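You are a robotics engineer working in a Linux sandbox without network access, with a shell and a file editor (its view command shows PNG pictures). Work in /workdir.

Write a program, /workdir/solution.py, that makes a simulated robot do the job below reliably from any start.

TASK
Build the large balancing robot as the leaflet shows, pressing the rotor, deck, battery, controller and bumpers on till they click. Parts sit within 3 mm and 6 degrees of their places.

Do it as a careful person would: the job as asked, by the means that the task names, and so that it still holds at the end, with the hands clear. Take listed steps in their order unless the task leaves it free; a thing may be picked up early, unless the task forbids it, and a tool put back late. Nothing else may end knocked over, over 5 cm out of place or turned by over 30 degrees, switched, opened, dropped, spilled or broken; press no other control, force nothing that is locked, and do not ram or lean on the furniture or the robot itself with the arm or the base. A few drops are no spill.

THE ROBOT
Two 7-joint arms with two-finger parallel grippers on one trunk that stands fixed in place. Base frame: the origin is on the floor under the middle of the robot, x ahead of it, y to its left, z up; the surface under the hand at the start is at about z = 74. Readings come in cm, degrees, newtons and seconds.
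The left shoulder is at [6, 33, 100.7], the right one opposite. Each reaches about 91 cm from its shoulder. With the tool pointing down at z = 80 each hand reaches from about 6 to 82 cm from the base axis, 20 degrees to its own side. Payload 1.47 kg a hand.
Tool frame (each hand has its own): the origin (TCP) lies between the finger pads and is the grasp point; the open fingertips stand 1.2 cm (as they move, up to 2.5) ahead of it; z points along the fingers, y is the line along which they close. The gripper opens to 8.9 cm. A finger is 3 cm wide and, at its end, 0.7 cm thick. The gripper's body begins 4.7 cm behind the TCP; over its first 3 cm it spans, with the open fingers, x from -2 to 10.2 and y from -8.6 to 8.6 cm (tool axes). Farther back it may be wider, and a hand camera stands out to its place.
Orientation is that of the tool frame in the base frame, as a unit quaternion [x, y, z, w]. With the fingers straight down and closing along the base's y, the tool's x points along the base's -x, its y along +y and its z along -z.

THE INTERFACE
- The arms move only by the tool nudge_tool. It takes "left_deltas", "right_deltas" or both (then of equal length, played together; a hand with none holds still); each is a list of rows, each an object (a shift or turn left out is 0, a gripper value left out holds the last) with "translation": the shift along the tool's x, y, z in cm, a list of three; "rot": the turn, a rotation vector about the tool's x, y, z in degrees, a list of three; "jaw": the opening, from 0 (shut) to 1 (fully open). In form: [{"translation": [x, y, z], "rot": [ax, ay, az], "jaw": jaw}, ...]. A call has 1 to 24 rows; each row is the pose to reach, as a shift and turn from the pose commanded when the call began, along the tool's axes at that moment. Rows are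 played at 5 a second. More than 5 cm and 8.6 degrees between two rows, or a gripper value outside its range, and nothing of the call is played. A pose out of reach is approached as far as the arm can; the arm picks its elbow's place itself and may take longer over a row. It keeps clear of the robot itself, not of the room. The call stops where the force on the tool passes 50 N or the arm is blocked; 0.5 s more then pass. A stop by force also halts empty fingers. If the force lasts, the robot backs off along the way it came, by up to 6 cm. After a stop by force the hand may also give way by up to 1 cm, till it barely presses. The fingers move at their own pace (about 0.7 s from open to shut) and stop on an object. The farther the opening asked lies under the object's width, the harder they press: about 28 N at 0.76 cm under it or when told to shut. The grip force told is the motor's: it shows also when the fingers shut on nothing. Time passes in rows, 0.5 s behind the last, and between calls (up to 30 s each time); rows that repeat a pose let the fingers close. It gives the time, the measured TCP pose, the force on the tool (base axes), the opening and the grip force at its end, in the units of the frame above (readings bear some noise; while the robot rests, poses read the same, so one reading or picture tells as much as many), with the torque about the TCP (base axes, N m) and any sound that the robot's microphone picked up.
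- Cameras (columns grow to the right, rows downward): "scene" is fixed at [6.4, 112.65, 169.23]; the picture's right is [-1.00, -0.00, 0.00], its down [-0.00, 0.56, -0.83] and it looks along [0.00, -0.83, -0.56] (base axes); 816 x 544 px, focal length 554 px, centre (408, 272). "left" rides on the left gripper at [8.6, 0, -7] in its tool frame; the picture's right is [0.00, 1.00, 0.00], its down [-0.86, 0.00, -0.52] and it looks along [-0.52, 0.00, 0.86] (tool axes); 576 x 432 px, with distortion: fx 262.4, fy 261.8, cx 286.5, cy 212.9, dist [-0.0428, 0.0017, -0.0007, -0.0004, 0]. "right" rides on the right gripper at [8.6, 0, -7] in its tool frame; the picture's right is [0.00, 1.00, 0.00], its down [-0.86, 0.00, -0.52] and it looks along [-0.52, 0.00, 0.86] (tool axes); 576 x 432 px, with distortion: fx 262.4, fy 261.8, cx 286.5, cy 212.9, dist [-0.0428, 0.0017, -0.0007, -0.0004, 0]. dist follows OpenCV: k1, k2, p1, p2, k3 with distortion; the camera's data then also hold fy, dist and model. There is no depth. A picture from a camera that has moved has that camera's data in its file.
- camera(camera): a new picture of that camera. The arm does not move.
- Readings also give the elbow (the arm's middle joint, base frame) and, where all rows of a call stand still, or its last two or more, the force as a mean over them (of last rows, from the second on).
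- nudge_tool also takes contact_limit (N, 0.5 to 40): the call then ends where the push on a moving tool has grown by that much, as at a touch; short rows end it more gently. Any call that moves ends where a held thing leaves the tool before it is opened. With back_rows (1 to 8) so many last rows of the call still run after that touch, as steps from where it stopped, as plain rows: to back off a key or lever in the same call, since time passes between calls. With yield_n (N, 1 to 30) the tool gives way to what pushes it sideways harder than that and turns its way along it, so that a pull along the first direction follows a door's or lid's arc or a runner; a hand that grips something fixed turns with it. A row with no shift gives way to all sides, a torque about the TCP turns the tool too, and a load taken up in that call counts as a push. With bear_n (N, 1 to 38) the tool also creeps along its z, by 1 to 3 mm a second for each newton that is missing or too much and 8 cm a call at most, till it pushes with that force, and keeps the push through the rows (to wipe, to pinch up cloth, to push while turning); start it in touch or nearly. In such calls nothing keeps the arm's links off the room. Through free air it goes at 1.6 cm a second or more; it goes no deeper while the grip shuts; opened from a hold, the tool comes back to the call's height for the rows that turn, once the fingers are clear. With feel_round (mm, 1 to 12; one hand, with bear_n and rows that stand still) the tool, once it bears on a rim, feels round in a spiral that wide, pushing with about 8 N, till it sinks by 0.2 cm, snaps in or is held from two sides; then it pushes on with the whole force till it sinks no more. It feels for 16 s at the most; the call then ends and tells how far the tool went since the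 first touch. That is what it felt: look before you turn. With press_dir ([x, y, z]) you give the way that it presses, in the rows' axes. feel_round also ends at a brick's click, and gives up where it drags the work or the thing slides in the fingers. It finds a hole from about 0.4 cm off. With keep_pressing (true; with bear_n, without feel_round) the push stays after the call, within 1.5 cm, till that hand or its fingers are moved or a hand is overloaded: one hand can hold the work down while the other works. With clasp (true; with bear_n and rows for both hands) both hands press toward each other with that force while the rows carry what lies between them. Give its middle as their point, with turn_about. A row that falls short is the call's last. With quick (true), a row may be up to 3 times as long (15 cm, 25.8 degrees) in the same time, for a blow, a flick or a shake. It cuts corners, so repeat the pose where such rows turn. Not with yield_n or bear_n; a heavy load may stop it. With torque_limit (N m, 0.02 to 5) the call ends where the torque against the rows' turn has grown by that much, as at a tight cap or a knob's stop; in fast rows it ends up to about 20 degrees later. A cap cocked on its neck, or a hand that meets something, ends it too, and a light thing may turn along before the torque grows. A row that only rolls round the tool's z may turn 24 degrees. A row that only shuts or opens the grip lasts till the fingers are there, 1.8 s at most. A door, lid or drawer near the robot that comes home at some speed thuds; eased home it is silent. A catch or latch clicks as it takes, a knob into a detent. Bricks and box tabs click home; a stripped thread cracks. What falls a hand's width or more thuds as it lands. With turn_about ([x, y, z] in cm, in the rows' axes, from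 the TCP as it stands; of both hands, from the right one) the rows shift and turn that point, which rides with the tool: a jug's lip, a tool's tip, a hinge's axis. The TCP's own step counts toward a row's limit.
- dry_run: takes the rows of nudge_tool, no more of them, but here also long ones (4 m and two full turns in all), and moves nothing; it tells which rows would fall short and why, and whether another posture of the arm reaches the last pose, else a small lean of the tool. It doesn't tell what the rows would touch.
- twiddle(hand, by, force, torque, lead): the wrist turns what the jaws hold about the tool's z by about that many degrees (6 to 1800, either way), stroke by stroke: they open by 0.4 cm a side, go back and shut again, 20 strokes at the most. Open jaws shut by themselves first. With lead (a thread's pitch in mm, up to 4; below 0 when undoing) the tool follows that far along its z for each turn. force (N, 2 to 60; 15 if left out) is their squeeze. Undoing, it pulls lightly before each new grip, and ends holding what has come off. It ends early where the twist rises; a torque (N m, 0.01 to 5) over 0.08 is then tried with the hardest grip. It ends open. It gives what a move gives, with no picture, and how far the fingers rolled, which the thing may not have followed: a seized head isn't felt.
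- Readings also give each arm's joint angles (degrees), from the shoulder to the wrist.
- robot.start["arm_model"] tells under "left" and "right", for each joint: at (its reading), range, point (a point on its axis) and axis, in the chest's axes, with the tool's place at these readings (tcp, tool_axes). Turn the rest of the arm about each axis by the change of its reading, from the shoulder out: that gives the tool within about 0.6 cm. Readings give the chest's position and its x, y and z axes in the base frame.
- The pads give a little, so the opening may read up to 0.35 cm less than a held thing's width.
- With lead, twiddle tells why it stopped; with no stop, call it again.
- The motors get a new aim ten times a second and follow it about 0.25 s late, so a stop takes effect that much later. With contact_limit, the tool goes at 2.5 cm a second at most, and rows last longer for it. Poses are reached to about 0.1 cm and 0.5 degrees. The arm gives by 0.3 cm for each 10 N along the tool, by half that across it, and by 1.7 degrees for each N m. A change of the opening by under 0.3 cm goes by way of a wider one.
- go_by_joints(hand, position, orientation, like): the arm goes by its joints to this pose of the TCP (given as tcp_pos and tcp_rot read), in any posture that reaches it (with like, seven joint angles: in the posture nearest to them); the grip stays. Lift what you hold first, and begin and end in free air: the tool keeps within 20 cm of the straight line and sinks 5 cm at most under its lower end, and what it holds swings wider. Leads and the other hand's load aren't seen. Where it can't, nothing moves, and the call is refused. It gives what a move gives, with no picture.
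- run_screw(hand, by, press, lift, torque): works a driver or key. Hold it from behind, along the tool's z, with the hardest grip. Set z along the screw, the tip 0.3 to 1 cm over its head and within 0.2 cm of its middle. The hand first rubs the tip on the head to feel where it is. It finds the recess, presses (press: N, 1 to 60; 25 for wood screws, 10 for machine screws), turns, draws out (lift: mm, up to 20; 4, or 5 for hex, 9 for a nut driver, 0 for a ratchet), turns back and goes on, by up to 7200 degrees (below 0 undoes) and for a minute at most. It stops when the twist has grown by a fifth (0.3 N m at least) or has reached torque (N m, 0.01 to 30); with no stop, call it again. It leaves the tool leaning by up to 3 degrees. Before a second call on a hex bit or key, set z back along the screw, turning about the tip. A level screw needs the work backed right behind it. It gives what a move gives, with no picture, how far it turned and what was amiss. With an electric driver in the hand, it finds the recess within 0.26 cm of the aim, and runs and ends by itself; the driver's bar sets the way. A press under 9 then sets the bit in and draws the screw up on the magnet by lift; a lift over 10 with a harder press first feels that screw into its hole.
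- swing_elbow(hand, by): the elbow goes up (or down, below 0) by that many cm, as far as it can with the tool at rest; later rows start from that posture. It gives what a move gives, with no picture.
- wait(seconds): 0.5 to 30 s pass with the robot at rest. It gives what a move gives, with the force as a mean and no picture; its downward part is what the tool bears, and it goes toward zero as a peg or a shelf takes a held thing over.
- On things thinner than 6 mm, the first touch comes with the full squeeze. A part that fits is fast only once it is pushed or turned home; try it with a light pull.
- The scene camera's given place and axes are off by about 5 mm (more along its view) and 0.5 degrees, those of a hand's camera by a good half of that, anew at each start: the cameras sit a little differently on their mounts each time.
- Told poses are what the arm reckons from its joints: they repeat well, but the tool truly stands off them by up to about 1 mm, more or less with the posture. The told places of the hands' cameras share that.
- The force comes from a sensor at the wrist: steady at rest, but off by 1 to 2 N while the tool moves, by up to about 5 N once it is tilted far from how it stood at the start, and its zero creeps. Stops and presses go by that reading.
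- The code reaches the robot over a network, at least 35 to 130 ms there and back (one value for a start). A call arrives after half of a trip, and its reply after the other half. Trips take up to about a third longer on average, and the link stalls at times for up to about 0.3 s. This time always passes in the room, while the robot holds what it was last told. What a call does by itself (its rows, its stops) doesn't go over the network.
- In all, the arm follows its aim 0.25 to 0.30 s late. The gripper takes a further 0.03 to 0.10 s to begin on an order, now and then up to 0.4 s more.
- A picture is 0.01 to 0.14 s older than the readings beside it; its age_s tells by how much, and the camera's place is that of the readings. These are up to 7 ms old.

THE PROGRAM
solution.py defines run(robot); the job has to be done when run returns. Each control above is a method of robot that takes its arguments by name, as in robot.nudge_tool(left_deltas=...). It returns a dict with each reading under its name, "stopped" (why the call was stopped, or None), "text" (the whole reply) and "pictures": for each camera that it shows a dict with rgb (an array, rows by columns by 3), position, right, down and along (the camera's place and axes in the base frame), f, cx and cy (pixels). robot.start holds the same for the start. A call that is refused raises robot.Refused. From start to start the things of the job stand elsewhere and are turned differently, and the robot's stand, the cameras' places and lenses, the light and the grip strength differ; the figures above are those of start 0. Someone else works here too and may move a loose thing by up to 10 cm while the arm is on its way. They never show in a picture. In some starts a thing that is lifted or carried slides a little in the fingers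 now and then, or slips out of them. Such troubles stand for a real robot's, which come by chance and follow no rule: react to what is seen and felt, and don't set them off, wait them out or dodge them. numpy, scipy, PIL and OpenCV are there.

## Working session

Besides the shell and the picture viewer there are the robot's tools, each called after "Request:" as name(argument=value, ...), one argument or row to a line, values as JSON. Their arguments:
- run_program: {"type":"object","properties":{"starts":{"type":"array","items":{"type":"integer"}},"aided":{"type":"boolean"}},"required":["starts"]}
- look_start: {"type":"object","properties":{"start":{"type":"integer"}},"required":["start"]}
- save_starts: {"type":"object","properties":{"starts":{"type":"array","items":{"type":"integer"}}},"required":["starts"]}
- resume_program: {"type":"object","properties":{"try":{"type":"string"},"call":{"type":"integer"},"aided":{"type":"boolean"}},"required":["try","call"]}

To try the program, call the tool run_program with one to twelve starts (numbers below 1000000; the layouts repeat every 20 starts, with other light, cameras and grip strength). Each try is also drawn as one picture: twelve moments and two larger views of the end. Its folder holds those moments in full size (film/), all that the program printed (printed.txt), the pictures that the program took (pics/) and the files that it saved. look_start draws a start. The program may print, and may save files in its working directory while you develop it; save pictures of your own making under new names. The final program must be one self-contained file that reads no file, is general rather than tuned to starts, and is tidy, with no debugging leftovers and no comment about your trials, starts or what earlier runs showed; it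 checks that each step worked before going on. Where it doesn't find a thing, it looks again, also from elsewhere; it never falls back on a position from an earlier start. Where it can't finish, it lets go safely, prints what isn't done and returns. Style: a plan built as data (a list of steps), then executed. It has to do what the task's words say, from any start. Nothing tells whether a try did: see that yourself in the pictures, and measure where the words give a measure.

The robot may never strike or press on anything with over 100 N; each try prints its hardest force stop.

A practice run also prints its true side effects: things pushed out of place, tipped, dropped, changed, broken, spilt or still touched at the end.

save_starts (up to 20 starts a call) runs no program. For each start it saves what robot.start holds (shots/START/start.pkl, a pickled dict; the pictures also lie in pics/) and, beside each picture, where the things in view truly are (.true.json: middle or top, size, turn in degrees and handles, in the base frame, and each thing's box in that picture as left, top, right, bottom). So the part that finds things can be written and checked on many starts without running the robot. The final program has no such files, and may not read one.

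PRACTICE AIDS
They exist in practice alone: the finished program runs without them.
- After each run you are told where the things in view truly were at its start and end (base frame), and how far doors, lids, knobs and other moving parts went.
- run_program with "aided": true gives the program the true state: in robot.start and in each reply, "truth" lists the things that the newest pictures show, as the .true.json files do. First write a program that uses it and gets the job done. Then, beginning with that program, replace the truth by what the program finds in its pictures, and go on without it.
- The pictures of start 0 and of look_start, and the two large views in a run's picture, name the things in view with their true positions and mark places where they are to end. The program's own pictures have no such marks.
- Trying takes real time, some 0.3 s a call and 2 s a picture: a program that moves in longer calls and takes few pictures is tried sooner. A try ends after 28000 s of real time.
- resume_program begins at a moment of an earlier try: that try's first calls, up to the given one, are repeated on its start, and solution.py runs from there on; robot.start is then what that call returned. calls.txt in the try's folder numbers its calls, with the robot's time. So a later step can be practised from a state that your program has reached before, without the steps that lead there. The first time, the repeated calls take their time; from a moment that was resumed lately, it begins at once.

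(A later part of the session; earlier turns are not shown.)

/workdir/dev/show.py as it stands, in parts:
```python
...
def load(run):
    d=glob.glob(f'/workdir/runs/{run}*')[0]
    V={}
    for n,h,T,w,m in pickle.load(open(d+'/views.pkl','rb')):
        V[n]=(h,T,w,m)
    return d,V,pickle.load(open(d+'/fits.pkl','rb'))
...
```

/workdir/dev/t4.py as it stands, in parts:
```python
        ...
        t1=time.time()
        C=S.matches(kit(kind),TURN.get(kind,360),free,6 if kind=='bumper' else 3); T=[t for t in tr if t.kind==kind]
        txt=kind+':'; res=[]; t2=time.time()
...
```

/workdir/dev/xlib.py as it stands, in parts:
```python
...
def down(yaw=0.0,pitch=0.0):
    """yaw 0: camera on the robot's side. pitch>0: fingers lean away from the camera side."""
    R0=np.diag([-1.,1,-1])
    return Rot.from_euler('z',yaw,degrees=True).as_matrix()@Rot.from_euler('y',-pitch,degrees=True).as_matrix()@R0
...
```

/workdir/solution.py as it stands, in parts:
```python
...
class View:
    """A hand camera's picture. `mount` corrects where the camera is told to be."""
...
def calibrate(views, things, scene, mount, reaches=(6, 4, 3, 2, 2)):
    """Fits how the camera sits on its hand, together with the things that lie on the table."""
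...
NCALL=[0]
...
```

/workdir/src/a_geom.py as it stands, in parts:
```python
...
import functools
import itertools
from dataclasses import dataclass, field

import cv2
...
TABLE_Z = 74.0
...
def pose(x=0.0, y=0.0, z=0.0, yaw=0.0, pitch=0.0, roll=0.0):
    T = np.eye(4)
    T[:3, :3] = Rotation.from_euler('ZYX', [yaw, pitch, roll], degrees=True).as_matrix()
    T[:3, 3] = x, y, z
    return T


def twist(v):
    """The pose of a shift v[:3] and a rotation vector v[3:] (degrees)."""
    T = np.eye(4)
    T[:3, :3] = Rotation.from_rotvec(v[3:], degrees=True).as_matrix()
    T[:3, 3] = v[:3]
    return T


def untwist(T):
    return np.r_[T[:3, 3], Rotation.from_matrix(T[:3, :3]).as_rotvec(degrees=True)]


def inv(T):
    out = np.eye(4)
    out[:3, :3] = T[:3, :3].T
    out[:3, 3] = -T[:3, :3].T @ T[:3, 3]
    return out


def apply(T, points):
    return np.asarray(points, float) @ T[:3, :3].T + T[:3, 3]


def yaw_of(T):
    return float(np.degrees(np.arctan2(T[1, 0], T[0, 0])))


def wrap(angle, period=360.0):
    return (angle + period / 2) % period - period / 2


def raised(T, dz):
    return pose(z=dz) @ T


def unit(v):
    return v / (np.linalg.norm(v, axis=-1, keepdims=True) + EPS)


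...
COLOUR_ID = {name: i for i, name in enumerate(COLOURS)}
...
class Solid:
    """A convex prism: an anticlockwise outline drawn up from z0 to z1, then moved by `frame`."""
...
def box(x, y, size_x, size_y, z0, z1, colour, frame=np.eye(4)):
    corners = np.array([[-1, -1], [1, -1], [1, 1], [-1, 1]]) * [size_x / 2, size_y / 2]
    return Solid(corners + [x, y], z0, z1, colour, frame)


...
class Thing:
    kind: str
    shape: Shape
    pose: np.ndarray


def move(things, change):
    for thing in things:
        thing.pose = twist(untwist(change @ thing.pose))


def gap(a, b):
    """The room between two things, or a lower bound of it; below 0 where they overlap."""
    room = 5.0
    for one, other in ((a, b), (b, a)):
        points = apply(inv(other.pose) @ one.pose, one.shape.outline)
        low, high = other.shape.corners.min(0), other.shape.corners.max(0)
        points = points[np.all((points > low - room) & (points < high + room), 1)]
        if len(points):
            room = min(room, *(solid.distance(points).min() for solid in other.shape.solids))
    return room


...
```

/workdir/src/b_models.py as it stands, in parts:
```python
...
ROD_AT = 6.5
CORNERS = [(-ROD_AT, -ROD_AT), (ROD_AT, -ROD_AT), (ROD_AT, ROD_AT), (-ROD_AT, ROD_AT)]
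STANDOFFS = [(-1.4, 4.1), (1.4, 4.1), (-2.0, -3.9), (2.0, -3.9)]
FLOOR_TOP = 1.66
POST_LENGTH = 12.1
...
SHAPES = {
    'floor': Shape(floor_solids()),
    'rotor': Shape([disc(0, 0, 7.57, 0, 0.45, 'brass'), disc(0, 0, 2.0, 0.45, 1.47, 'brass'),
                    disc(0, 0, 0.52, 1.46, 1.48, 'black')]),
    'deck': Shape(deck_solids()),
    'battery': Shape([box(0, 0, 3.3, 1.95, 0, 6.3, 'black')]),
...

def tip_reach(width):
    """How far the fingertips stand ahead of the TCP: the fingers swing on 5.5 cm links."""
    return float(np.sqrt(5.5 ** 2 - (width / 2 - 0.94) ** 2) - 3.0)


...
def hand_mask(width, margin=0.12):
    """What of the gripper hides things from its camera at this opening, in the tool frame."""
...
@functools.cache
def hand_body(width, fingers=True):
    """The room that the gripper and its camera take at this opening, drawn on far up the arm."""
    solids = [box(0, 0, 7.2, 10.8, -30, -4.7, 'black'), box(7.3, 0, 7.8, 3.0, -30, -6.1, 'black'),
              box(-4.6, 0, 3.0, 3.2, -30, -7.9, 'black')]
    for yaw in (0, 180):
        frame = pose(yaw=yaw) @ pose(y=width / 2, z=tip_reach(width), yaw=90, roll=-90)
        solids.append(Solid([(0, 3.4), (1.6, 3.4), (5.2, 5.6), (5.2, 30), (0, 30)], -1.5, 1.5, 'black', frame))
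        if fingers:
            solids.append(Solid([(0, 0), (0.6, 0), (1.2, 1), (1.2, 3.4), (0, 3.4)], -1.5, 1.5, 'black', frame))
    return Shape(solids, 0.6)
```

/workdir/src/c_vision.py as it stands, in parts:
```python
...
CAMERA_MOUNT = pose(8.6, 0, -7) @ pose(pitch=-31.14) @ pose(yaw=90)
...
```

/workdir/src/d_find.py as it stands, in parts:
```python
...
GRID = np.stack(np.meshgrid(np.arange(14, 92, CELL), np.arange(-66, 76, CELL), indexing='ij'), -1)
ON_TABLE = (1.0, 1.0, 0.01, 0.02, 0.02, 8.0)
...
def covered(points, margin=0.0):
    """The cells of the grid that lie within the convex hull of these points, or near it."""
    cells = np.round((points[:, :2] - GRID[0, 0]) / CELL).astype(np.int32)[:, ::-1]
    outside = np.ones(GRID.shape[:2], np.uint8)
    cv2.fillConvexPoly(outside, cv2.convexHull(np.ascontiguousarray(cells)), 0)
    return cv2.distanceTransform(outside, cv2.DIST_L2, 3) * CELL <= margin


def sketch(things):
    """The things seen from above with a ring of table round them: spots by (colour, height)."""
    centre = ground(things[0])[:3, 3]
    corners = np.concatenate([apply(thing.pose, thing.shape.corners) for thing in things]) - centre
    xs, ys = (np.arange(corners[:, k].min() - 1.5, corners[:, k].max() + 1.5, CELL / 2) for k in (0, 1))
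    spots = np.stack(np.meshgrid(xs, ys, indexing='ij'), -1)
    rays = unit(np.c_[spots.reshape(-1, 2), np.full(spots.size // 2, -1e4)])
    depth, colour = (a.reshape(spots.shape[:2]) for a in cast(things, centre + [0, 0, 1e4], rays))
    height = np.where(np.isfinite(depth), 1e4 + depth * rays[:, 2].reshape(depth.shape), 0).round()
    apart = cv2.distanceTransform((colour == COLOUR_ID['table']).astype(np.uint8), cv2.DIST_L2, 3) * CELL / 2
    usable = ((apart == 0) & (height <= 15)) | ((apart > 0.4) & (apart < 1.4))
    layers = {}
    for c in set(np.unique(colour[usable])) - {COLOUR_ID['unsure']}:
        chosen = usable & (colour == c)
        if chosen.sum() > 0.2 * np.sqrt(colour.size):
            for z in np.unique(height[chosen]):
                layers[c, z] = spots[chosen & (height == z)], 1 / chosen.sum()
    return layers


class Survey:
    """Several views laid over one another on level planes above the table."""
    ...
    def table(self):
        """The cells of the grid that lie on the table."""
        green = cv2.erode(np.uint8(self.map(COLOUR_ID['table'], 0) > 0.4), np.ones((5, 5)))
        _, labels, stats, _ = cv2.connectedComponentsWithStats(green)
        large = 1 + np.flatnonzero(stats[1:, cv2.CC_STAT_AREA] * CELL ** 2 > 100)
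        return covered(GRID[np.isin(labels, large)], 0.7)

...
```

```bash
cd /workdir && cat dev/pfit.py; cd dev; python - <<'EOF'
from dv import *
for s in range(0,20,3):
    st=pickle.load(open(f'/workdir/shots/{s}/start.pkl','rb')); out=[]
    for h in ('left','right'):
        T=np.eye(4); T[:3,:3]=Rotation.from_quat(st[h+'_tcp_rot']).as_matrix(); T[:3,3]=st[h+'_tcp_pos']
        p=st['pictures'][h]; C=np.eye(4); C[:3,:3]=np.array([p['right'],p['down'],p['along']]).T; C[:3,3]=p['position']
        out.append(np.round(untwist(inv(T)@C@inv(CAMERA_MOUNT))[3:],2)); out.append(np.round((inv(T)@C)[:3,3],2)); out.append(p['f'])
    print(s,*out, st['chest position'])
EOF
```

```text
from data import *
def B(kind,p):
    if kind=='floor':
        z=p['z']; S=p['side']
        so=[box(0,0,S,S,z-p['t'],z,'white'),box(0,p['sy'],p['sl'],p['sw'],z-.01,z+.01,'blue'),box(p['sy'],0,p['sw'],p['sl'],z-.01,z+.01,'blue'),
            disc(0,0,p['md'],p['m0'],p['m1'],'black'),disc(0,0,.4,2.4,4.2,'unsure')]
        for x,y in CORNERS: so+=[disc(x,y,2.2,0,1.4,'orange'),disc(x,y,.5,z,15,'unsure'),box(x,y,1.7,1.7,z-.01,z+.02,'unsure')]
        for s in(-1,1):
            for x,y in((p['bx'],p['by']),(p['fx'],p['fy'])): so+=[disc(s*x,y,p['sd'],z,p['sh'],'brass'),disc(s*x,y,.4,p['sh'],p['sh']+.8,'unsure')]
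        return so
    if kind=='top':
        return crossed_frame(p['side'],p['bar'],p['brace'],p['hub'],p['t']-.02,p['t'],'grey')+[disc(0,0,p['kd'],.3,p['kh'],'black'),disc(0,0,p['rd'],p['kh'],p['rh'],'red')]
    if kind=='rotor': return [disc(0,0,p['d'],0,p['t'],'brass'),disc(0,0,p['hd'],.4,p['h'],'brass'),disc(0,0,p['bd'],p['h']-.01,p['h']+.01,'black')]
    if kind=='deck':
        return [box(0,0,p['w'],p['l'],0,p['t'],'orange'),*walls(0,p['by'],p['bw'],p['bl'],.2,.3,p['bh'],'orange'),box(0,p['cy'],p['cw'],p['cl'],.3,p['ch'],'black'),
           box(0,p['y1'],p['w1'],p['l1'],p['t'],p['h'],'black'),box(0,p['y2'],p['w2'],p['l1'],p['t'],p['h'],'black')]
    if kind=='controller':
        z=p['z']
        return [box(0,0,p['w'],p['l'],p['z0'],z,'board'),box(0,.75,2.1,.45,0,p['z0'],'black'),box(0,-.75,p['hw'],p['hl'],0,p['z0'],'black'),box(p['cx'],0,p['cw'],p['cl'],z,p['ch'],'grey'),disc(p['kx'],0,p['kd'],z,p['kh'],'black')]
    if kind=='bumper': return [disc(0,0,p['d'],0,p['h1'],'grey'),disc(0,0,p['d2'],.9,p['h2'],'grey'),disc(0,0,1.2,1.2,p['h3'],'grey')]
    if kind=='battery': return [box(0,0,p['w'],p['l'],0,p['h'],'black')]
    if kind=='post': return [box(0,0,.8,.8,0,p['h'],'black')]+[box(x*(p['w']-p['c']),y*(p['w']-p['c']),p['c'],p['c'],0,p['h'],'black') for x in(-.5,.5) for y in(-.5,.5)]
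    if kind=='post rack' or kind=='face rack': return [box(0,0,p['w'],p['l'],0,p['h'],'wood')]
    if kind in('plain face','drive face'):
        c='steel' if kind=='plain face' else 'blue'; U=pose(z=p['h']/2,roll=90); t=p['t']/2
        so=[box(0,s*(p['h']-p['bar'])/2,p['w'],p['bar'],-t,t,c,U) for s in(-1,1)]+[box(s*(p['w']-p['bar'])/2,0,p['bar'],p['h'],-t,t,c,U) for s in(-1,1)]
        so+=[box(0,0,15.4,p['brace'],-t,t,c,U@pose(yaw=y)) for y in(45,-45)]+[box(0,0,p['hub'],p['hub'],-t,t,c,U)]
        if kind=='drive face': so+=[disc(0,0,p['d'],p['w0'],p['w1'],'brass',U),disc(0,0,3.4,t,p['w0'],'black',U)]
        return so
P0={'floor':dict(z=1.7,side=14.6,t=.3,sy=7.05,sl=10.4,sw=.5,md=3.5,m0=1.7,m1=2.5,bx=1.4,by=4.05,fx=2.,fy=-4.05,sd=.6,sh=4.8),
 'top':dict(side=14.6,bar=1.6,brace=1.5,hub=3.6,t=.3,kd=2.4,kh=1.7,rd=1.5,rh=1.9),'rotor':dict(d=7.6,t=.4,hd=2.,h=1.5,bd=.55),
 'deck':dict(w=5.6,l=9.1,t=.4,by=2.,bw=3.9,bl=2.5,bh=1.6,cy=2.,cw=2.,cl=.75,ch=.42,y1=-1.25,y2=-2.75,w1=2.55,w2=3.85,l1=.85,h=1.2),
 'controller':dict(w=4.2,l=2.6,z0=.9,z=1.06,hw=3.4,hl=.45,cx=-.8,cw=2.,cl=1.1,ch=1.3,kx=1.1,kd=.8,kh=2.1),
 'bumper':dict(d=2.2,h1=1.,d2=1.9,h2=1.3,h3=1.4),'battery':dict(w=3.4,l=2.,h=6.4),'post':dict(w=1.6,c=.6,h=12.1),
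 'post rack':dict(w=4.4,l=18.,h=1.4),'face rack':dict(w=13.,l=20.5,h=1.2),
 'plain face':dict(w=12.1,h=12.1,t=.3,bar=1.15,brace=1.5,hub=3.6),'drive face':dict(w=12.1,h=12.1,t=.3,bar=1.15,brace=1.5,hub=3.6,d=7.6,w0=1.1,w1=1.5)}
from scipy.spatial import cKDTree
def mk(kind,p):
    so=B(kind,p); sh=Shape(so,0.12); E=np.array([e for s in so for e in s.edges])
    cnt=[int(round(np.linalg.norm(b-a)/0.12)) for a,b in E]
    sh.idx=np.repeat(np.arange(len(E)),cnt); sh.fr=np.concatenate([(np.arange(c)+.5)/c for c in cnt if c])[:,None]; sh.tree=cKDTree(sh.points); sh.E=E
    return sh
sets=[]
for run,s in [('004_start0',0)]+[(f'007_start{s}',s) for s in (0,1,9,13,6)]:
    for h in('left','right'):
        sc=truth_things(s)
        if s==0: sc+=[thing('bumper',39.5,-16.7,0),thing('bumper',47.2,-41.4,0)]
        sets.append(dict(run=run,h=h,sc=sc,V=views_of(run,h),m=np.eye(4)))
for it in range(3):
    SH={k:mk(k,p) for k,p in P0.items()}
    for d in sets:
        for t in d['sc']: t.shape=SH[t.kind]
        if it!=1:
            d['m']=calibrate(d['V'],[t for t in d['sc'] if t.kind in('floor','top','rotor','deck')],d['sc'],d['m'],(6,3,2) if it==0 else (2,))
    for kind,p in P0.items():
        names=list(p); sh=SH[kind]
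        dE=np.array([(np.array([e for s in B(kind,{**p,n:p[n]+.001}) for e in s.edges])-sh.E)/.001 for n in names])
        blocks=[]
        for d in sets:
            for t in d['sc']:
                if t.kind!=kind: continue
                near=[v for v in d['V'] if np.linalg.norm(v.pose[:3,3]-t.pose[:3,3])<(25 if kind in('controller','bumper','rotor','deck','battery') else 45)]
                rows=[]
                for v in near:
                    e=Edges(v,t,d['sc'])
                    if len(e)<10: continue
                    X,g,o,c=e.measure((6,3,2)[it]); i=sh.tree.query(e.local)[1]
                    D=dE[:,sh.idx[i],0]*(1-sh.fr[i])+dE[:,sh.idx[i],1]*sh.fr[i]
                    rows.append((np.einsum('pnc,nc->np',D,g@t.pose[:3,:3]),twist_columns(t.pose,X,g),o,c))
                if rows: blocks.append((t,*map(np.concatenate,zip(*rows))))
        if not blocks: continue
        n=len(names); A=np.zeros((sum(len(b[3]) for b in blocks),n+6*len(blocks))); r=0
        for k,b in enumerate(blocks):
            A[r:r+len(b[3]),:n]=b[1]; A[r:r+len(b[3]),n+6*k:n+6*k+6]=b[2]; r+=len(b[3])
        tilt=.5 if kind in('post','plain face','drive face') else .01
        sig=np.array([.3]*n+[1,1,.002,tilt,tilt,3]*len(blocks))
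        o=np.concatenate([b[3] for b in blocks]);c=np.concatenate([b[4] for b in blocks])
        st=robust_solve(A,o,c,sig,np.zeros(len(sig)),(2.5,1.2,.8)[it])
        for k,b in enumerate(blocks): b[0].pose=b[0].pose@twist(st[n+6*k:n+6*k+6])
        for k,nm in enumerate(names): p[nm]+=st[k]
        if it==2: print(kind,{k:round(float(v),2) for k,v in p.items()},'mad',round(float(np.median(np.abs((o-A@st)[c>.2]))),2),'clear',round(float(np.mean(c>.2)),2))
for d in sets: print(d['run'],d['h'],untwist(d['m']))
pickle.dump([(d['run'],d['h'],d['m'],[v.pose for v in d['V']],[(t.kind,t.pose) for t in d['sc']]) for d in sets],open('/workdir/v/sets.pkl','wb'))
0 [-0.05 -0.01  0.09] [ 8.52 -0.08 -7.12] 262.4 [-0.01 -0.07  0.11] [ 8.6   0.   -6.92] 262.4 [-0.0, -0.0, 100.69]
3 [-0.06  0.02 -0.03] [ 8.64 -0.07 -7.1 ] 262.4 [-0.02 -0.05 -0.11] [ 8.63  0.   -6.95] 262.4 [-0.02, -0.0, 100.71]
6 [ 0.07 -0.14 -0.14] [ 8.68  0.09 -7.09] 262.4 [ 0.   -0.13 -0.16] [ 8.62  0.03 -6.92] 262.4 [-0.01, 0.0, 100.68]
9 [0.05 0.15 0.01] [ 8.55  0.11 -7.1 ] 262.4 [0.01 0.12 0.02] [ 8.6   0.01 -6.91] 262.4 [0.01, 0.01, 100.69]
12 [ 0.05 -0.01  0.1 ] [ 8.63  0.07 -7.08] 262.4 [0.05 0.06 0.14] [ 8.63  0.04 -6.93] 262.4 [-0.01, 0.0, 100.7]
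15 [0.06 0.05 0.04] [ 8.73 -0.05 -7.13] 262.4 [0.03 0.03 0.06] [ 8.63 -0.02 -6.89] 262.4 [-0.01, -0.01, 100.68]
18 [0.05 0.08 0.02] [ 8.75 -0.01 -7.15] 262.4 [0.02 0.07 0.03] [ 8.66 -0.01 -6.89] 262.4 [-0.02, -0.0, 100.71]
```

```bash
cd /workdir && python - <<'EOF'
import re
def sub(path,a,b,n=1):
    s=open(path).read(); assert a in s,(path,a); open(path,'w').write(s.replace(a,b) if n==0 else s.replace(a,b,n))
sub('src/a_geom.py','import itertools\nfrom dataclasses import dataclass, field','import itertools\nimport re\nfrom dataclasses import dataclass, replace')
sub('src/a_geom.py','''    pose: np.ndarray


def move(''','''    pose: np.ndarray
    base: 'Thing' = None     # the rack or floor plate that it stands on

    def outline(self):
        return apply(self.pose, self.shape.outline)


def move(''')
sub('src/a_geom.py','''    room = 5.0
    for one''','''    room = 5.0
    for one''')
sub('src/b_models.py','FLOOR_TOP = 1.66','FLOOR_TOP = 1.58')
sub('src/b_models.py',"-30, -4.7, 'black'), box(7.3, 0, 7.8, 3.0, -30, -6.1, 'black'),\n              box(-4.6, 0, 3.0, 3.2, -30, -7.9, 'black')]","-30, -4.7, 'unsure'), box(7.3, 0, 7.8, 3.0, -30, -6.1, 'unsure'),\n              box(-4.6, 0, 3.0, 3.2, -30, -7.9, 'unsure')]")
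sub('src/b_models.py',"""        solids.append(Solid([(0, 3.4), (1.6, 3.4), (5.2, 5.6), (5.2, 30), (0, 30)], -1.5, 1.5, 'black', frame))
        if fingers:
            solids.append(Solid([(0, 0), (0.6, 0), (1.2, 1), (1.2, 3.4), (0, 3.4)], -1.5, 1.5, 'black', frame))
""","""        solids += [Solid([(0, 0), (0.6, 0), (1.2, 1), (1.2, 3.4), (0, 3.4)], -1.5, 1.5, 'unsure', frame),
                   Solid([(0, 3.4), (1.6, 3.4), (5.2, 5.6), (5.2, 30), (0, 30)], -1.5, 1.5, 'unsure', frame)]
""")
sub('src/b_models.py','def hand_body(width, fingers=True):','def hand_body(width):')
sub('src/b_models.py','''def tip_reach(''','''RACKED = {
    'post rack': [('post', pose(0, y, 1.4)) for y in (-6.9, -2.3, 2.3, 6.9)],
    'face rack': [('plain face', pose(0, -8.4, 1.2)), ('plain face', pose(0, -2.8, 1.2)),
                  ('drive face', pose(0, 2.8, 1.2)), ('drive face', pose(0, 8.4, 1.2))],
}


def unpacked(kind):
    """A thing of this kind, facing the robot, and what stands in it."""
    first = Thing(kind, SHAPES[kind], pose(z=TABLE_Z, yaw=-90))
    return [first] + [Thing(part, SHAPES[part], first.pose @ T, first) for part, T in RACKED.get(kind, [])]


def tip_reach(''')
sub('src/b_models.py','}\n\n\nRACKED','}\nRACKED')
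sub('src/d_find.py','''    layers = {}
    for c in set(np.unique(colour[usable])) - {COLOUR_ID['unsure']}:
        chosen = usable & (colour == c)
        if chosen.sum() > 0.2 * np.sqrt(colour.size):
            for z in np.unique(height[chosen]):
                layers[c, z] = spots[chosen & (height == z)], 1 / chosen.sum()
    return layers
''','''    marks = [np.c_[spots[usable], height[usable], colour[usable]]]
    for thing, z in itertools.product(things, (1, 7)):
        points = np.c_[spots[height > z + 2], np.full(np.sum(height > z + 2), z)]
        for solid in thing.shape.solids:
            cut = points[solid.distance(apply(inv(thing.pose), points + centre)) < 0]
            marks.append(np.c_[cut, np.full(len(cut), solid.colour)])
    marks = np.concatenate(marks)
    layers = {}
    for c in set(marks[:, 3].astype(int)) - {COLOUR_ID['unsure']}:
        chosen = marks[marks[:, 3] == c]
        if len(chosen) > 0.2 * np.sqrt(colour.size):
            for z in np.unique(chosen[:, 2]):
                layers[c, z] = chosen[chosen[:, 2] == z, :2], 1 / len(chosen)
    return layers
''')
sub('src/d_find.py','"""The things seen from above with a ring of table round them: spots by (colour, height)."""','"""The things from above, with cuts through them and a ring of table: spots by colour and height."""')
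sub('src/d_find.py','return covered(GRID[np.isin(labels, large)], 0.7)','return covered(GRID[np.isin(labels, large)])')
EOF
cat > src/e_arm.py <<'EOF'


# ---------------------------------------------------------------- the arms

SHOULDERS = {'left': np.array([6.0, 33.0, 100.7]), 'right': np.array([6.0, -33.0, 100.7])}
WRIST_BEHIND, WRIST_ASIDE, ARM_SPAN = 24.7, 7.6, 63.3
ROLL_RANGE = 155.0
FULL_WIDTH = 8.88
DOWN = pose(pitch=180)


class Setback(Exception):
    """A move did not work out; `thing` has to be found anew before the next try."""

    def __init__(self, reason, thing=None):
        super().__init__(reason)
        self.thing = thing


def tool_pose(x, y, z, yaw, lean=0.0):
    """Fingers down. At yaw 0 the camera is on the robot's side; `lean` lifts the fingers from it."""
    return pose(x, y, z, yaw) @ pose(pitch=-lean) @ DOWN


def tool_yaw(T):
    return float(np.degrees(np.arctan2(-T[0, 1], T[1, 1])))


def at_height(T, z):
    return raised(T, z - T[2, 3])


def line(start, end, step):
    """A straight path in rows of at most `step` cm and 8 degrees, with a half step at each end."""
    change = untwist(inv(start) @ end)
    count = max(np.linalg.norm(change[:3]) / step, np.linalg.norm(change[3:]) / 8.0)
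    steps = np.r_[0.5, np.ones(int(np.ceil(count)) - 1), 0.5] if count > 0.5 else np.ones(1)
    return [start @ twist(change * share) for share in np.cumsum(steps) / steps.sum()]


class Arm:
    """One arm with its gripper and camera."""

    def __init__(self, robot, name):
        self.robot, self.name = robot, name
        self.shoulder = SHOULDERS[name]
        self.mount = np.eye(4)
        self.clicks = 0
        self.load = self.hold = self.held_width = None
        self.read(robot.start)

    def read(self, reply):
        self.pose = np.eye(4)
        self.pose[:3, :3] = Rotation.from_quat(reply[self.name + '_tcp_rot']).as_matrix()
        self.pose[:3, 3] = reply[self.name + '_tcp_pos']
        self.width = reply[self.name + '_width']
        self.stopped = reply['stopped']
        self.clicks += bool(re.search('heard:.*(snap|click)', reply['text']))
        if self.load:
            self.load.pose = self.pose @ self.hold
            if self.width < self.held_width / 2:
                load, self.load = self.load, None
                raise Setback(f'the {load.kind} left the fingers', load)

    def look(self):
        picture = self.robot.camera(camera=self.name)['pictures'][self.name]
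        return View(picture, self.pose[:3, 3], self.mount, hand_mask(round(self.width, 1)))

    def hand(self, T=None, width=None):
        """The hand as a thing in the way, where it is or at T."""
        return Thing('hand', hand_body(round(self.width if width is None else width, 1)),
                     self.pose if T is None else T)

    def distance(self, xy):
        return np.linalg.norm(xy - self.shoulder[:2], axis=-1)

    def bearing(self, T):
        dx, dy = T[:2, 3] - self.shoulder[:2]
        return float(np.degrees(np.arctan2(dy, dx)))

    def roll(self, T):
        """The last joint's turn from the middle of its range, with the elbow upright."""
        return wrap(tool_yaw(T) - self.bearing(T) - 180)

    def rolled(self, x, y, z, roll):
        return tool_pose(x, y, z, self.bearing(pose(x, y)) + roll + 180)

    def stretch(self, T):
        """Distance from the shoulder to the wrist with the tool at T."""
        towards = T[:3, 3] - WRIST_BEHIND * T[:3, 2] - self.shoulder
        along = towards @ T[:3, 2]
        return float(np.hypot(along, np.linalg.norm(towards - along * T[:3, 2]) - WRIST_ASIDE))

    def reaches(self, T):
        return 18 < self.stretch(T) <= ARM_SPAN and abs(self.roll(T)) <= ROLL_RANGE

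    def way(self, T):
        """Points of the arc round the shoulder along which the joints take the tool to T."""
        angles = np.radians(np.linspace(self.bearing(self.pose), self.bearing(T), 30))
        radii = np.linspace(self.distance(self.pose[:2, 3]), self.distance(T[:2, 3]), 30)
        return self.shoulder[:2] + radii[:, None] * np.c_[np.cos(angles), np.sin(angles)]

    def play(self, poses, width=None, **options):
        """One call that takes the tool through these poses."""
        rows = []
        for T in poses:
            step = untwist(inv(self.pose) @ T)
            rows.append({'translation': step[:3].tolist(), 'rot': step[3:].tolist()})
            if width is not None:
                rows[-1]['jaw'] = float(np.clip(width / FULL_WIDTH, 0, 1))
        self.read(self.robot.nudge_tool(**{self.name + '_deltas': rows}, **options))

    def go(self, T, step=4.0, limit=None):
        """Goes straight to T; False if the tool was stopped, or met a force of `limit`."""
        options = {} if limit is None else {'contact_limit': limit}
        for _ in range(10):
            rows = line(self.pose, T, step)
            self.play(rows[:24], **options)
            if self.stopped or len(rows) <= 24:
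                break
        return not self.stopped

    def lower(self, z, step, limit):
        return self.go(at_height(self.pose, z), step, limit)

    def grip(self, width):
        self.play([self.pose] * 3, width)

    def swing(self, T):
        """Goes to T by the joints, with the elbow upright."""
        side = -np.sign(self.shoulder[1])
        for _ in range(2):
            self.read(self.robot.go_by_joints(
                hand=self.name, position=T[:3, 3].tolist(),
                orientation=Rotation.from_matrix(T[:3, :3]).as_quat().tolist(),
                like=[side * self.bearing(T), 0, 0, 110, 0, 70, -side * self.roll(T)]))
            if np.linalg.norm(self.pose[:3, 3] - T[:3, 3]) < 1:
                return
        raise Setback(f'the {self.name} arm was stopped on its way')

    def settle(self, T, tip):
        """Brings a point of the tool frame as near to its place at T as the arm's steps allow."""
        self.go(T, 1.0)
        for _ in range(5):
            off = apply(T, tip) - apply(self.pose, tip)
            if np.abs(untwist(T @ inv(self.pose))[3:]).max() > 0.4:
                self.play([T])
            elif np.abs(off[:2]).max() > 0.058:
                self.play([pose(*0.7 * off) @ self.pose])
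            else:
                break
EOF
cat > src/f_plan.py <<'EOF'


# ---------------------------------------------------------------- the plan

@dataclass(frozen=True)
class Handling:
    """How a kind of part is gripped, in its own frame, and how it goes onto the assembly."""
    spot: tuple            # x and y of the grip, and the height of the fingertips
    widths: dict           # its width between the fingers, by the tool's yaw
    turns: int             # the yaw after which it looks the same again
    entry: float = 0.0     # how far above its seat it first meets the assembly
    clicks: bool = False
    edge_on: bool = False  # the camera of the hand that holds it sees only its edge


ROUND = 15


def all_round(width):
    return dict.fromkeys(range(0, 360, ROUND), width)


HANDLING = {
    'floor': Handling((0, 0, FLOOR_TOP + 0.1), {90: 3.58, 270: 3.58}, 360),
    'rotor': Handling((0, 0, 0.55), all_round(2.0), ROUND, 1.35, clicks=True),
    'deck': Handling((0, 1.6, 0.5), {90: 3.95, 270: 3.95}, 360, 1.2, clicks=True),
    'battery': Handling((0, 0, 3.6), {0: 2.0, 90: 3.4, 180: 2.0, 270: 3.4}, 180, 1.1, clicks=True),
    'controller': Handling((0, 0, 0.3), {90: 4.2, 270: 4.2}, 360, 0.65, clicks=True),
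    'post': Handling((0, 0, 9.3), dict.fromkeys((0, 90, 180, 270), 1.6), 90, 13.45),
    'drive face': Handling((0, 0, 9.8), {0: 0.3, 180: 0.3}, 360, 12.1, edge_on=True),
    'plain face': Handling((0, 0, 9.8), {0: 0.3, 180: 0.3}, 180, 12.1, edge_on=True),
    'top': Handling((0, 0, 0.42), all_round(2.5), 90, 1.35),
    'bumper': Handling((0, 0, 0.15), all_round(2.19), ROUND, 1.05, clicks=True),
}


@dataclass(frozen=True)
class Step:
    """A part and its seat in the frame of the floor plate, whose front is towards -y."""
    kind: str
    seat: np.ndarray


DECK_Z, TOP_Z = 4.8, FLOOR_TOP + POST_LENGTH
PLAN = [
    Step('rotor', pose(0, 0, 2.68)),
    Step('deck', pose(0, 0.04, DECK_Z)),
    Step('battery', pose(0, 2.0, DECK_Z + 0.5)),
    Step('controller', pose(0, -1.94, DECK_Z + 0.62)),
    *(Step('post', pose(x, y, FLOOR_TOP)) for x, y in CORNERS),
    Step('drive face', pose(0, ROD_AT, FLOOR_TOP)),
    Step('drive face', pose(ROD_AT, 0, FLOOR_TOP, -90)),
    Step('plain face', pose(0, -ROD_AT, FLOOR_TOP)),
    Step('plain face', pose(-ROD_AT, 0, FLOOR_TOP, 90)),
    Step('top', pose(0, 0, TOP_Z)),
    *(Step('bumper', pose(x, y, TOP_Z + 0.3)) for x, y in CORNERS),
]
EOF
cat > src/g_bench.py <<'EOF'


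# ---------------------------------------------------------------- keeping track of the table

CLEAR_Z = TABLE_Z + 16.5
SURVEY_SPOTS = {'right': (47, -24), 'left': (46, 30)}
LANDMARKS = ['floor', 'top', 'deck', 'rotor']
OTHER_THINGS = ['face rack', 'post rack', 'leaflet', 'battery', 'controller'] + 4 * ['bumper']
SEARCH_TURNS = {'leaflet': 90, 'post rack': 180, 'top': 90, 'battery': 180, 'rotor': ROUND, 'bumper': ROUND}
LOOK_ALIKE = {'floor': (0, 90, 180, 270), 'deck': (0, 180), 'controller': (0, 180)}


class Unfinished(Exception):
    """The job cannot go on."""


def level(things):
    """Stands things that rest on one another back on the table."""
    T = things[0].pose
    move(things, pose(*T[:2, 3], TABLE_Z, yaw_of(T)) @ inv(T))


def best_fit(things, changes, views, others, sigma, reaches):
    """Fits the things after each of these (weight, change of pose), and keeps the best fit."""
    results = []
    for weight, change in changes:
        trial = [replace(thing, pose=change @ thing.pose) for thing in things]
        share = fit(trial, views, others + trial, sigma, reaches)
        results.append((weight * share, share, trial))
    _, share, trial = max(results, key=lambda result: result[0], default=(0, 0, things))
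    return share, [thing.pose for thing in trial]


def turned(thing):
    """The changes of pose after which a thing looks nearly the same, with equal weights."""
    return [(1, thing.pose @ pose(yaw=yaw) @ inv(thing.pose)) for yaw in LOOK_ALIKE.get(thing.kind, (0,))]


class Bench:
    """The two arms, and what is known of the things on the table."""

    def __init__(self, robot):
        self.robot = robot
        self.arms = [Arm(robot, name) for name in SURVEY_SPOTS]
        self.scene, self.table, self.floor = [], None, None

    def other(self, arm):
        return self.arms[arm is self.arms[0]]

    def group(self, thing):
        """A thing and what stands on it."""
        return [thing] + [part for part in self.scene if part.base is thing]

    def without(self, *things):
        return [thing for thing in self.scene if thing not in things]

    def passing_height(self, arm, way, load, hold, margin=3.0):
        """The TCP's height at which the hand and its load clear all that stands along a way."""
        reach = np.array([[5, 0, 2.5]]) if load is None else apply(hold, load.shape.corners)
        radius, hang = np.hypot(*reach[:, :2].T).max(), max(2.5, reach[:, 2].max())
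        points = np.concatenate([[[*way[0], TABLE_Z]]] + [thing.outline() for thing in self.without(load)])
        apart = np.min([np.linalg.norm(points[:, :2] - xy, axis=1) for xy in way], 0)
        return max(points[apart < radius + margin, 2].max() + hang + 1, points[apart < 11 + margin, 2].max() - 3)

    def carry(self, arm, T):
        """Takes the tool up, and across to above T, high enough to clear everything."""
        hang = 2.5 if arm.load is None else arm.pose[2, 3] - arm.load.outline()[:, 2].min()
        height = max(CLEAR_Z + hang, self.passing_height(arm, arm.way(T), arm.load, arm.hold))
        if arm.pose[2, 3] < height - 0.5:
            arm.go(at_height(arm.pose, height))
        arm.swing(at_height(T, max(height, T[2, 3])))

    def park(self, arm):
        T = arm.rolled(32, 52 * np.sign(arm.shoulder[1]), 106, 0)
        if np.linalg.norm(T[:3, 3] - arm.pose[:3, 3]) > 1:
            self.carry(arm, T)

    def travel(self, arm, T):
        self.park(self.other(arm))
        self.carry(arm, T)

    def look_round(self, arm, xy, z):
        """Four views from above a spot, or from as near to it as the arm gets at its ease."""
        x, y = arm.shoulder[:2] + unit(xy - arm.shoulder[:2]) * np.clip(arm.distance(xy), 30, 56)
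        self.park(self.other(arm))
        if arm.width < FULL_WIDTH - 0.5:
            arm.grip(FULL_WIDTH)
        views = []
        for roll in np.array([135, 45, -45, -135]) * (1 if arm.roll(arm.pose) > 0 else -1):
            self.carry(arm, arm.rolled(x, y, z, roll))
            views.append(arm.look())
        return views

    def overview(self, height):
        return [view for arm in self.arms if not arm.load
                for view in self.look_round(arm, np.array(SURVEY_SPOTS[arm.name], float), height)]

    def find(self, things, survey):
        """Moves the things, as one, to where the survey shows them; False if it shows them nowhere."""
        others = self.without(*things)
        allowed = self.table.copy()
        for other in others:
            if other.pose[2, 3] < TABLE_Z + 0.5:
                allowed &= ~covered(other.outline(), 0.5)
        matches = survey.matches(things, SEARCH_TURNS.get(things[0].kind, 360), allowed, 5)
        changes = matches[1:] + [(score, change @ turn) for score, change in matches[:1]
                                 for _, turn in turned(things[0])]
        share, poses = best_fit(things, changes, survey.views, others, ON_TABLE, (4, 2, 2))
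        if share > 0.25:
            for thing, T in zip(things, poses):
                thing.pose = T
        return share > 0.25

    def collect(self, kinds, views):
        """Adds a thing of each kind to the scene, looking again from elsewhere for any not seen."""
        survey = Survey(views)
        if self.table is None:
            self.table = survey.table()
        for kind in kinds:
            things = unpacked(kind)
            if not self.find(things, survey):
                survey = Survey(self.overview(100))
                if not self.find(things, survey):
                    raise Unfinished(f'no {kind} is to be seen')
            self.scene += things

    def survey(self):
        """Finds everything on the table, and measures on the way how the cameras are mounted."""
        views = self.overview(107)
        self.collect(LANDMARKS, views)
        self.floor, landmarks = self.scene[0], self.scene[:]
        for arm in self.arms[::-1]:
            mark = min(landmarks[:2], key=lambda thing: arm.distance(thing.pose[:2, 3]))
            near = self.look_round(arm, mark.pose[:2, 3], 101)
            mount = calibrate(near, landmarks, self.scene, arm.mount)
            for view in views:
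                if view.mount is arm.mount:
                    view.mount, view.pose = mount, view.told @ mount
            views, arm.mount = views + near, mount
        self.collect(OTHER_THINGS, views)

    def find_again(self, thing):
        """Looks for a thing that is not where it was: first round that place, then everywhere."""
        arm = min((arm for arm in self.arms if not arm.load), key=lambda arm: arm.distance(thing.pose[:2, 3]))
        for look in (lambda: self.look_round(arm, thing.pose[:2, 3], 103), lambda: self.overview(107)):
            survey = Survey(look())
            if thing.base and self.find(self.group(thing.base), survey):
                if fit([thing], survey.views, self.scene, (0.3, 0.3, 0.05, 1, 1, 3), (4, 2, 2)) > 0.3:
                    return
            things = self.group(thing)
            level(things)
            if self.find(things, survey):
                thing.base = None
                return
        raise Unfinished(f'the {thing.kind} is not to be found again')
EOF
cat > dev/trace.py <<'EOF'


# ================= dev tracing
import time, pickle
T0=time.time()
np.set_printoptions(precision=2,suppress=True,linewidth=200)
def pp(T):
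    e=Rotation.from_matrix(T[:3,:3]).as_euler('ZYX',degrees=True)
    return '(%.2f %.2f %.2f | %.2f %.2f %.2f)'%(*T[:3,3],*e)
LOGF=open('trace.txt','w')
def log(*a):
    print(*a,file=LOGF,flush=True)
def extra(reply):
    return ['CONTACT '+l[11:17] if 'as much as was asked' in l else l[:200] for l in reply['text'].split('\n') if l and not l.startswith(('left_','right_','chest','time_s','left joints','right joints'))]
VIEWS=[]; NCALL=[0]; TRUTH=[]; LAST=[None]
KIND={'cube floor plate':'floor','slotted post':'post','plain face':'plain face','blue drive face':'drive face','cube top plate':'top','brass rotor':'rotor','orange deck':'deck','black battery':'battery','green controller':'controller','round bumper':'bumper'}
class Spy:
    def __init__(s,rb): s.rb=rb; s.start=rb.start; s.Refused=rb.Refused
    def __getattr__(s,k): return getattr(s.rb,k)
    def call(s,name,k):
        try: r=getattr(s.rb,name)(**k)
        except s.rb.Refused as e:
            NCALL[0]+=1; log('  #%d REFUSED'%NCALL[0],name,str(k)[:200],e); raise
        NCALL[0]+=1; LAST[0]=r
        if r.get('truth'): TRUTH.append((NCALL[0],r['truth']))
        return r
    def camera(s,**k):
        r=s.call('camera',k); x=[l for l in r['text'].split('\n') if 'heard' in l]; log('  #%d %s look'%(NCALL[0],k['camera'][0]),*x); return r
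    def go_by_joints(s,**k):
        r=s.call('go_by_joints',k); h=k['hand']
        log('  #%d %s t=%.0f joints ->'%(NCALL[0],h[0],r['time_s']),r[h+'_tcp_pos'],np.round(r[h+'_joint angles']).astype(int),'Fz',r[h+'_ft_force'][2],'w',r[h+'_width'],*extra(r)); return r
    def nudge_tool(s,**k):
        r=s.call('nudge_tool',k); h='left' if 'left_deltas' in k else 'right'; rows=k.pop(h+'_deltas')
        log('  #%d %s t=%.0f n=%d %s%s%s ->'%(NCALL[0],h[0],r['time_s'],len(rows),np.array(rows[-1]['translation']),' jaw %.1f'%(rows[-1]['jaw']*8.88) if 'jaw' in rows[-1] else '',' '+str(k).replace('contact_limit','lim') if k else ''),r[h+'_tcp_pos'],'F',r[h+'_ft_force'],'w',r[h+'_width'],*extra(r)); return r
_look=Arm.look
def look(self):
    v=_look(self); v.n=NCALL[0]
    VIEWS.append((NCALL[0],self.name,self.pose.copy(),self.width,self.mount.copy()))
    return v
Arm.look=look
FITS=[]
_fit=fit
def fit(things,views,scene,sigma,reaches=(8,4,2,2),frame=None):
    before=things[0].pose.copy()
    s=_fit(things,views,scene,sigma,reaches,frame)
    if len(views)<=2:
        log('     fit %s x%d v%d share %.2f %s moved %s'%(things[0].kind,len(things),len(views),s,pp(things[0].pose),untwist(inv(before)@things[0].pose)))
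        FITS.append(([v.n for v in views],[(t.kind,t.pose.copy()) for t in things],[(t.kind,t.pose.copy()) for t in scene if t not in things and t.kind!='hand'],s))
    return s
_best=best_fit
def best_fit(things,changes,views,*a):
    s,P=_best(things,changes,views,*a)
    if len(views)>2: log('  found',things[0].kind,'share %.2f'%s,pp(P[0]),'scores',np.array([c[0] for c in changes]))
    return s,P
def dump(b):
    pickle.dump(VIEWS,open('views.pkl','wb')); pickle.dump(FITS,open('fits.pkl','wb')); pickle.dump(TRUTH,open('truth.pkl','wb'))
def snapshot(b,name):
    pickle.dump(dict(scene=[(t.kind,t.pose,b.scene.index(t.base) if t.base else None) for t in b.scene],table=b.table,mounts=[a.mount for a in b.arms]),open(name,'wb'))
EOF
cat > dev/x3.py <<'EOF'
def run(robot):
    b=Bench(Spy(robot))
    try:
        b.survey()
        for a in b.arms: log('mount',a.name,untwist(a.mount))
        snapshot(b,'scene.pkl'); log('real %.0f'%(time.time()-T0))
    finally: dump(b)
EOF
cat src/[a-g]_*.py dev/trace.py dev/x3.py > solution.py && python -c "import solution" && rm -f trace.txt && cd dev && sed -i "s/free,6 if kind=='bumper' else 3/free,5/" t4.py && python t4.py 0 13 | tr '|' '\n' | cut -c1-150
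```

```text
0 37s floor: 0.55/0.54[0.2,0] 0.21/0.09@54,14,-95 0.19/0.21@52,-17,2 0.16/0.04@58,-2,55 0.16/0.15@67,1,174 (2+1s) 
 face rack: 0.33/0.40[0.1,0] 0.27/0.22@42,34,-64 0.19/0.15@53,37,-65 0.18/0.28@52,39,-64 0.17/0.04@57,35,64 (11+6s) 
 post rack: 0.51/0.49[0.4,0] 0.45/0.39@55,18,-89 0.44/0.34@46,18,-90 0.37/0.29@59,18,-96 0.33/0.26@41,18,-90 (1+4s) 
 leaflet: 0.51/0.49@68,12,-94 0.49/0.02@75,-32,-90 0.49/0.32@68,2,-94 0.48/0.28@68,17,-93 0.48/0.28@69,20,-93 (5+0s) 
 top: 0.64/0.69[0.1,-0] 0.13/0.16@58,-14,-134 0.13/0.15@59,-20,-43 0.13/0.12@55,-11,-46 0.13/0.08@57,-22,-90 (1+1s) 
 deck: 0.40/0.63[0.2,0] 0.28/0.21@29,-20,6 0.24/0.25@27,-22,94 0.19/0.20@35,-21,95 0.16/0.10@37,-21,104 (2+0s) 
 rotor: 0.60/0.67[0.2,-2] 0.22/0.01@56,47,-89 0.21/0.04@57,44,-89 0.17/0.09@58,63,-98 0.17/0.08@60,63,-88 (0+0s) 
 battery: 0.49/0.64[0.1,-1] 0.48/0.09@76,-52,179 0.47/0.08@52,-54,-6 0.47/0.02@73,-53,180 0.46/0.04@57,-53,-9 (0+0s) 
 controller: 0.31/0.43[0.0,-1] 0.30/0.10@67,-30,148 0.28/0.11@48,-41,76 0.25/0.13@40,-17,-33 0.25/0.12@43,-29,-14 (1+1s) 
 bumper: 0.81/0.62[0.3,-2] 0.80/0.56[0.1,-5] 0.79/0.53@47,-41,-102 0.78/0.57@40,-17,-104 0.55/0.04@89,-23,-98 (0+0s)
13 38s floor: 0.51/0.52[0.1,-0] 0.18/0.07@44,11,108 0.18/0.10@45,11,92 0.18/0.06@41,-12,92 0.17/0.21@45,-24,-24 (3+2s) 
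 face rack: 0.26/0.30[0.4,-1] 0.20/0.17@29,29,-88 0.20/0.09@29,32,-91 0.19/0.19@41,29,-89 0.16/0.06@43,21,-1 (11+6s) 
 post rack: 0.39/0.43[0.5,-0] 0.37/0.30@42,15,-98 0.36/0.07@33,-59,-91 0.36/0.07@37,-59,-91 0.34/0.07@41,-59,-91 (1+3s) 
 leaflet: 0.52/0.59@64,-8,-81 0.51/0.40@63,-1,-81 0.50/0.01@70,46,-92 0.49/0.30@67,-27,-81 0.49/0.38@65,-12,-81 (5+1s) 
 top: 0.53/0.87[0.0,1] 0.15/0.12@88,-28,-134 0.13/0.04@86,26,-65 0.13/0.04@87,23,-122 0.13/0.03@86,35,-115 (1+1s) 
 deck: 0.38/0.69[0.1,0] 0.27/0.25@32,-32,-75 0.27/0.22@30,-30,16 0.26/0.37@25,-34,-75 0.23/0.16@22,-34,-77 (2+1s) 
 rotor: 0.43/0.54[0.2,-3] 0.17/0.08@45,58,-98 (0+0s) 
 battery: 0.57/0.16@20,-34,-82 0.56/0.71[0.1,-0] 0.54/0.03@58,-58,180 0.53/0.01@55,-57,180 0.53/0.00@65,-58,179 (0+0s) 
 controller: 0.33/0.13@26,-45,41 0.31/0.18@38,-43,36 0.30/0.42[0.2,12] 0.26/0.19@21,-34,15 0.25/0.18@40,-11,-53 (1+0s) 
 bumper: 0.78/0.64[0.2,-5] 0.76/0.59[0.1,0] 0.73/0.51@26,-45,-98 0.64/0.54@20,-33,-96 0.60/0.00@80,22,-97 (0+0s)
```

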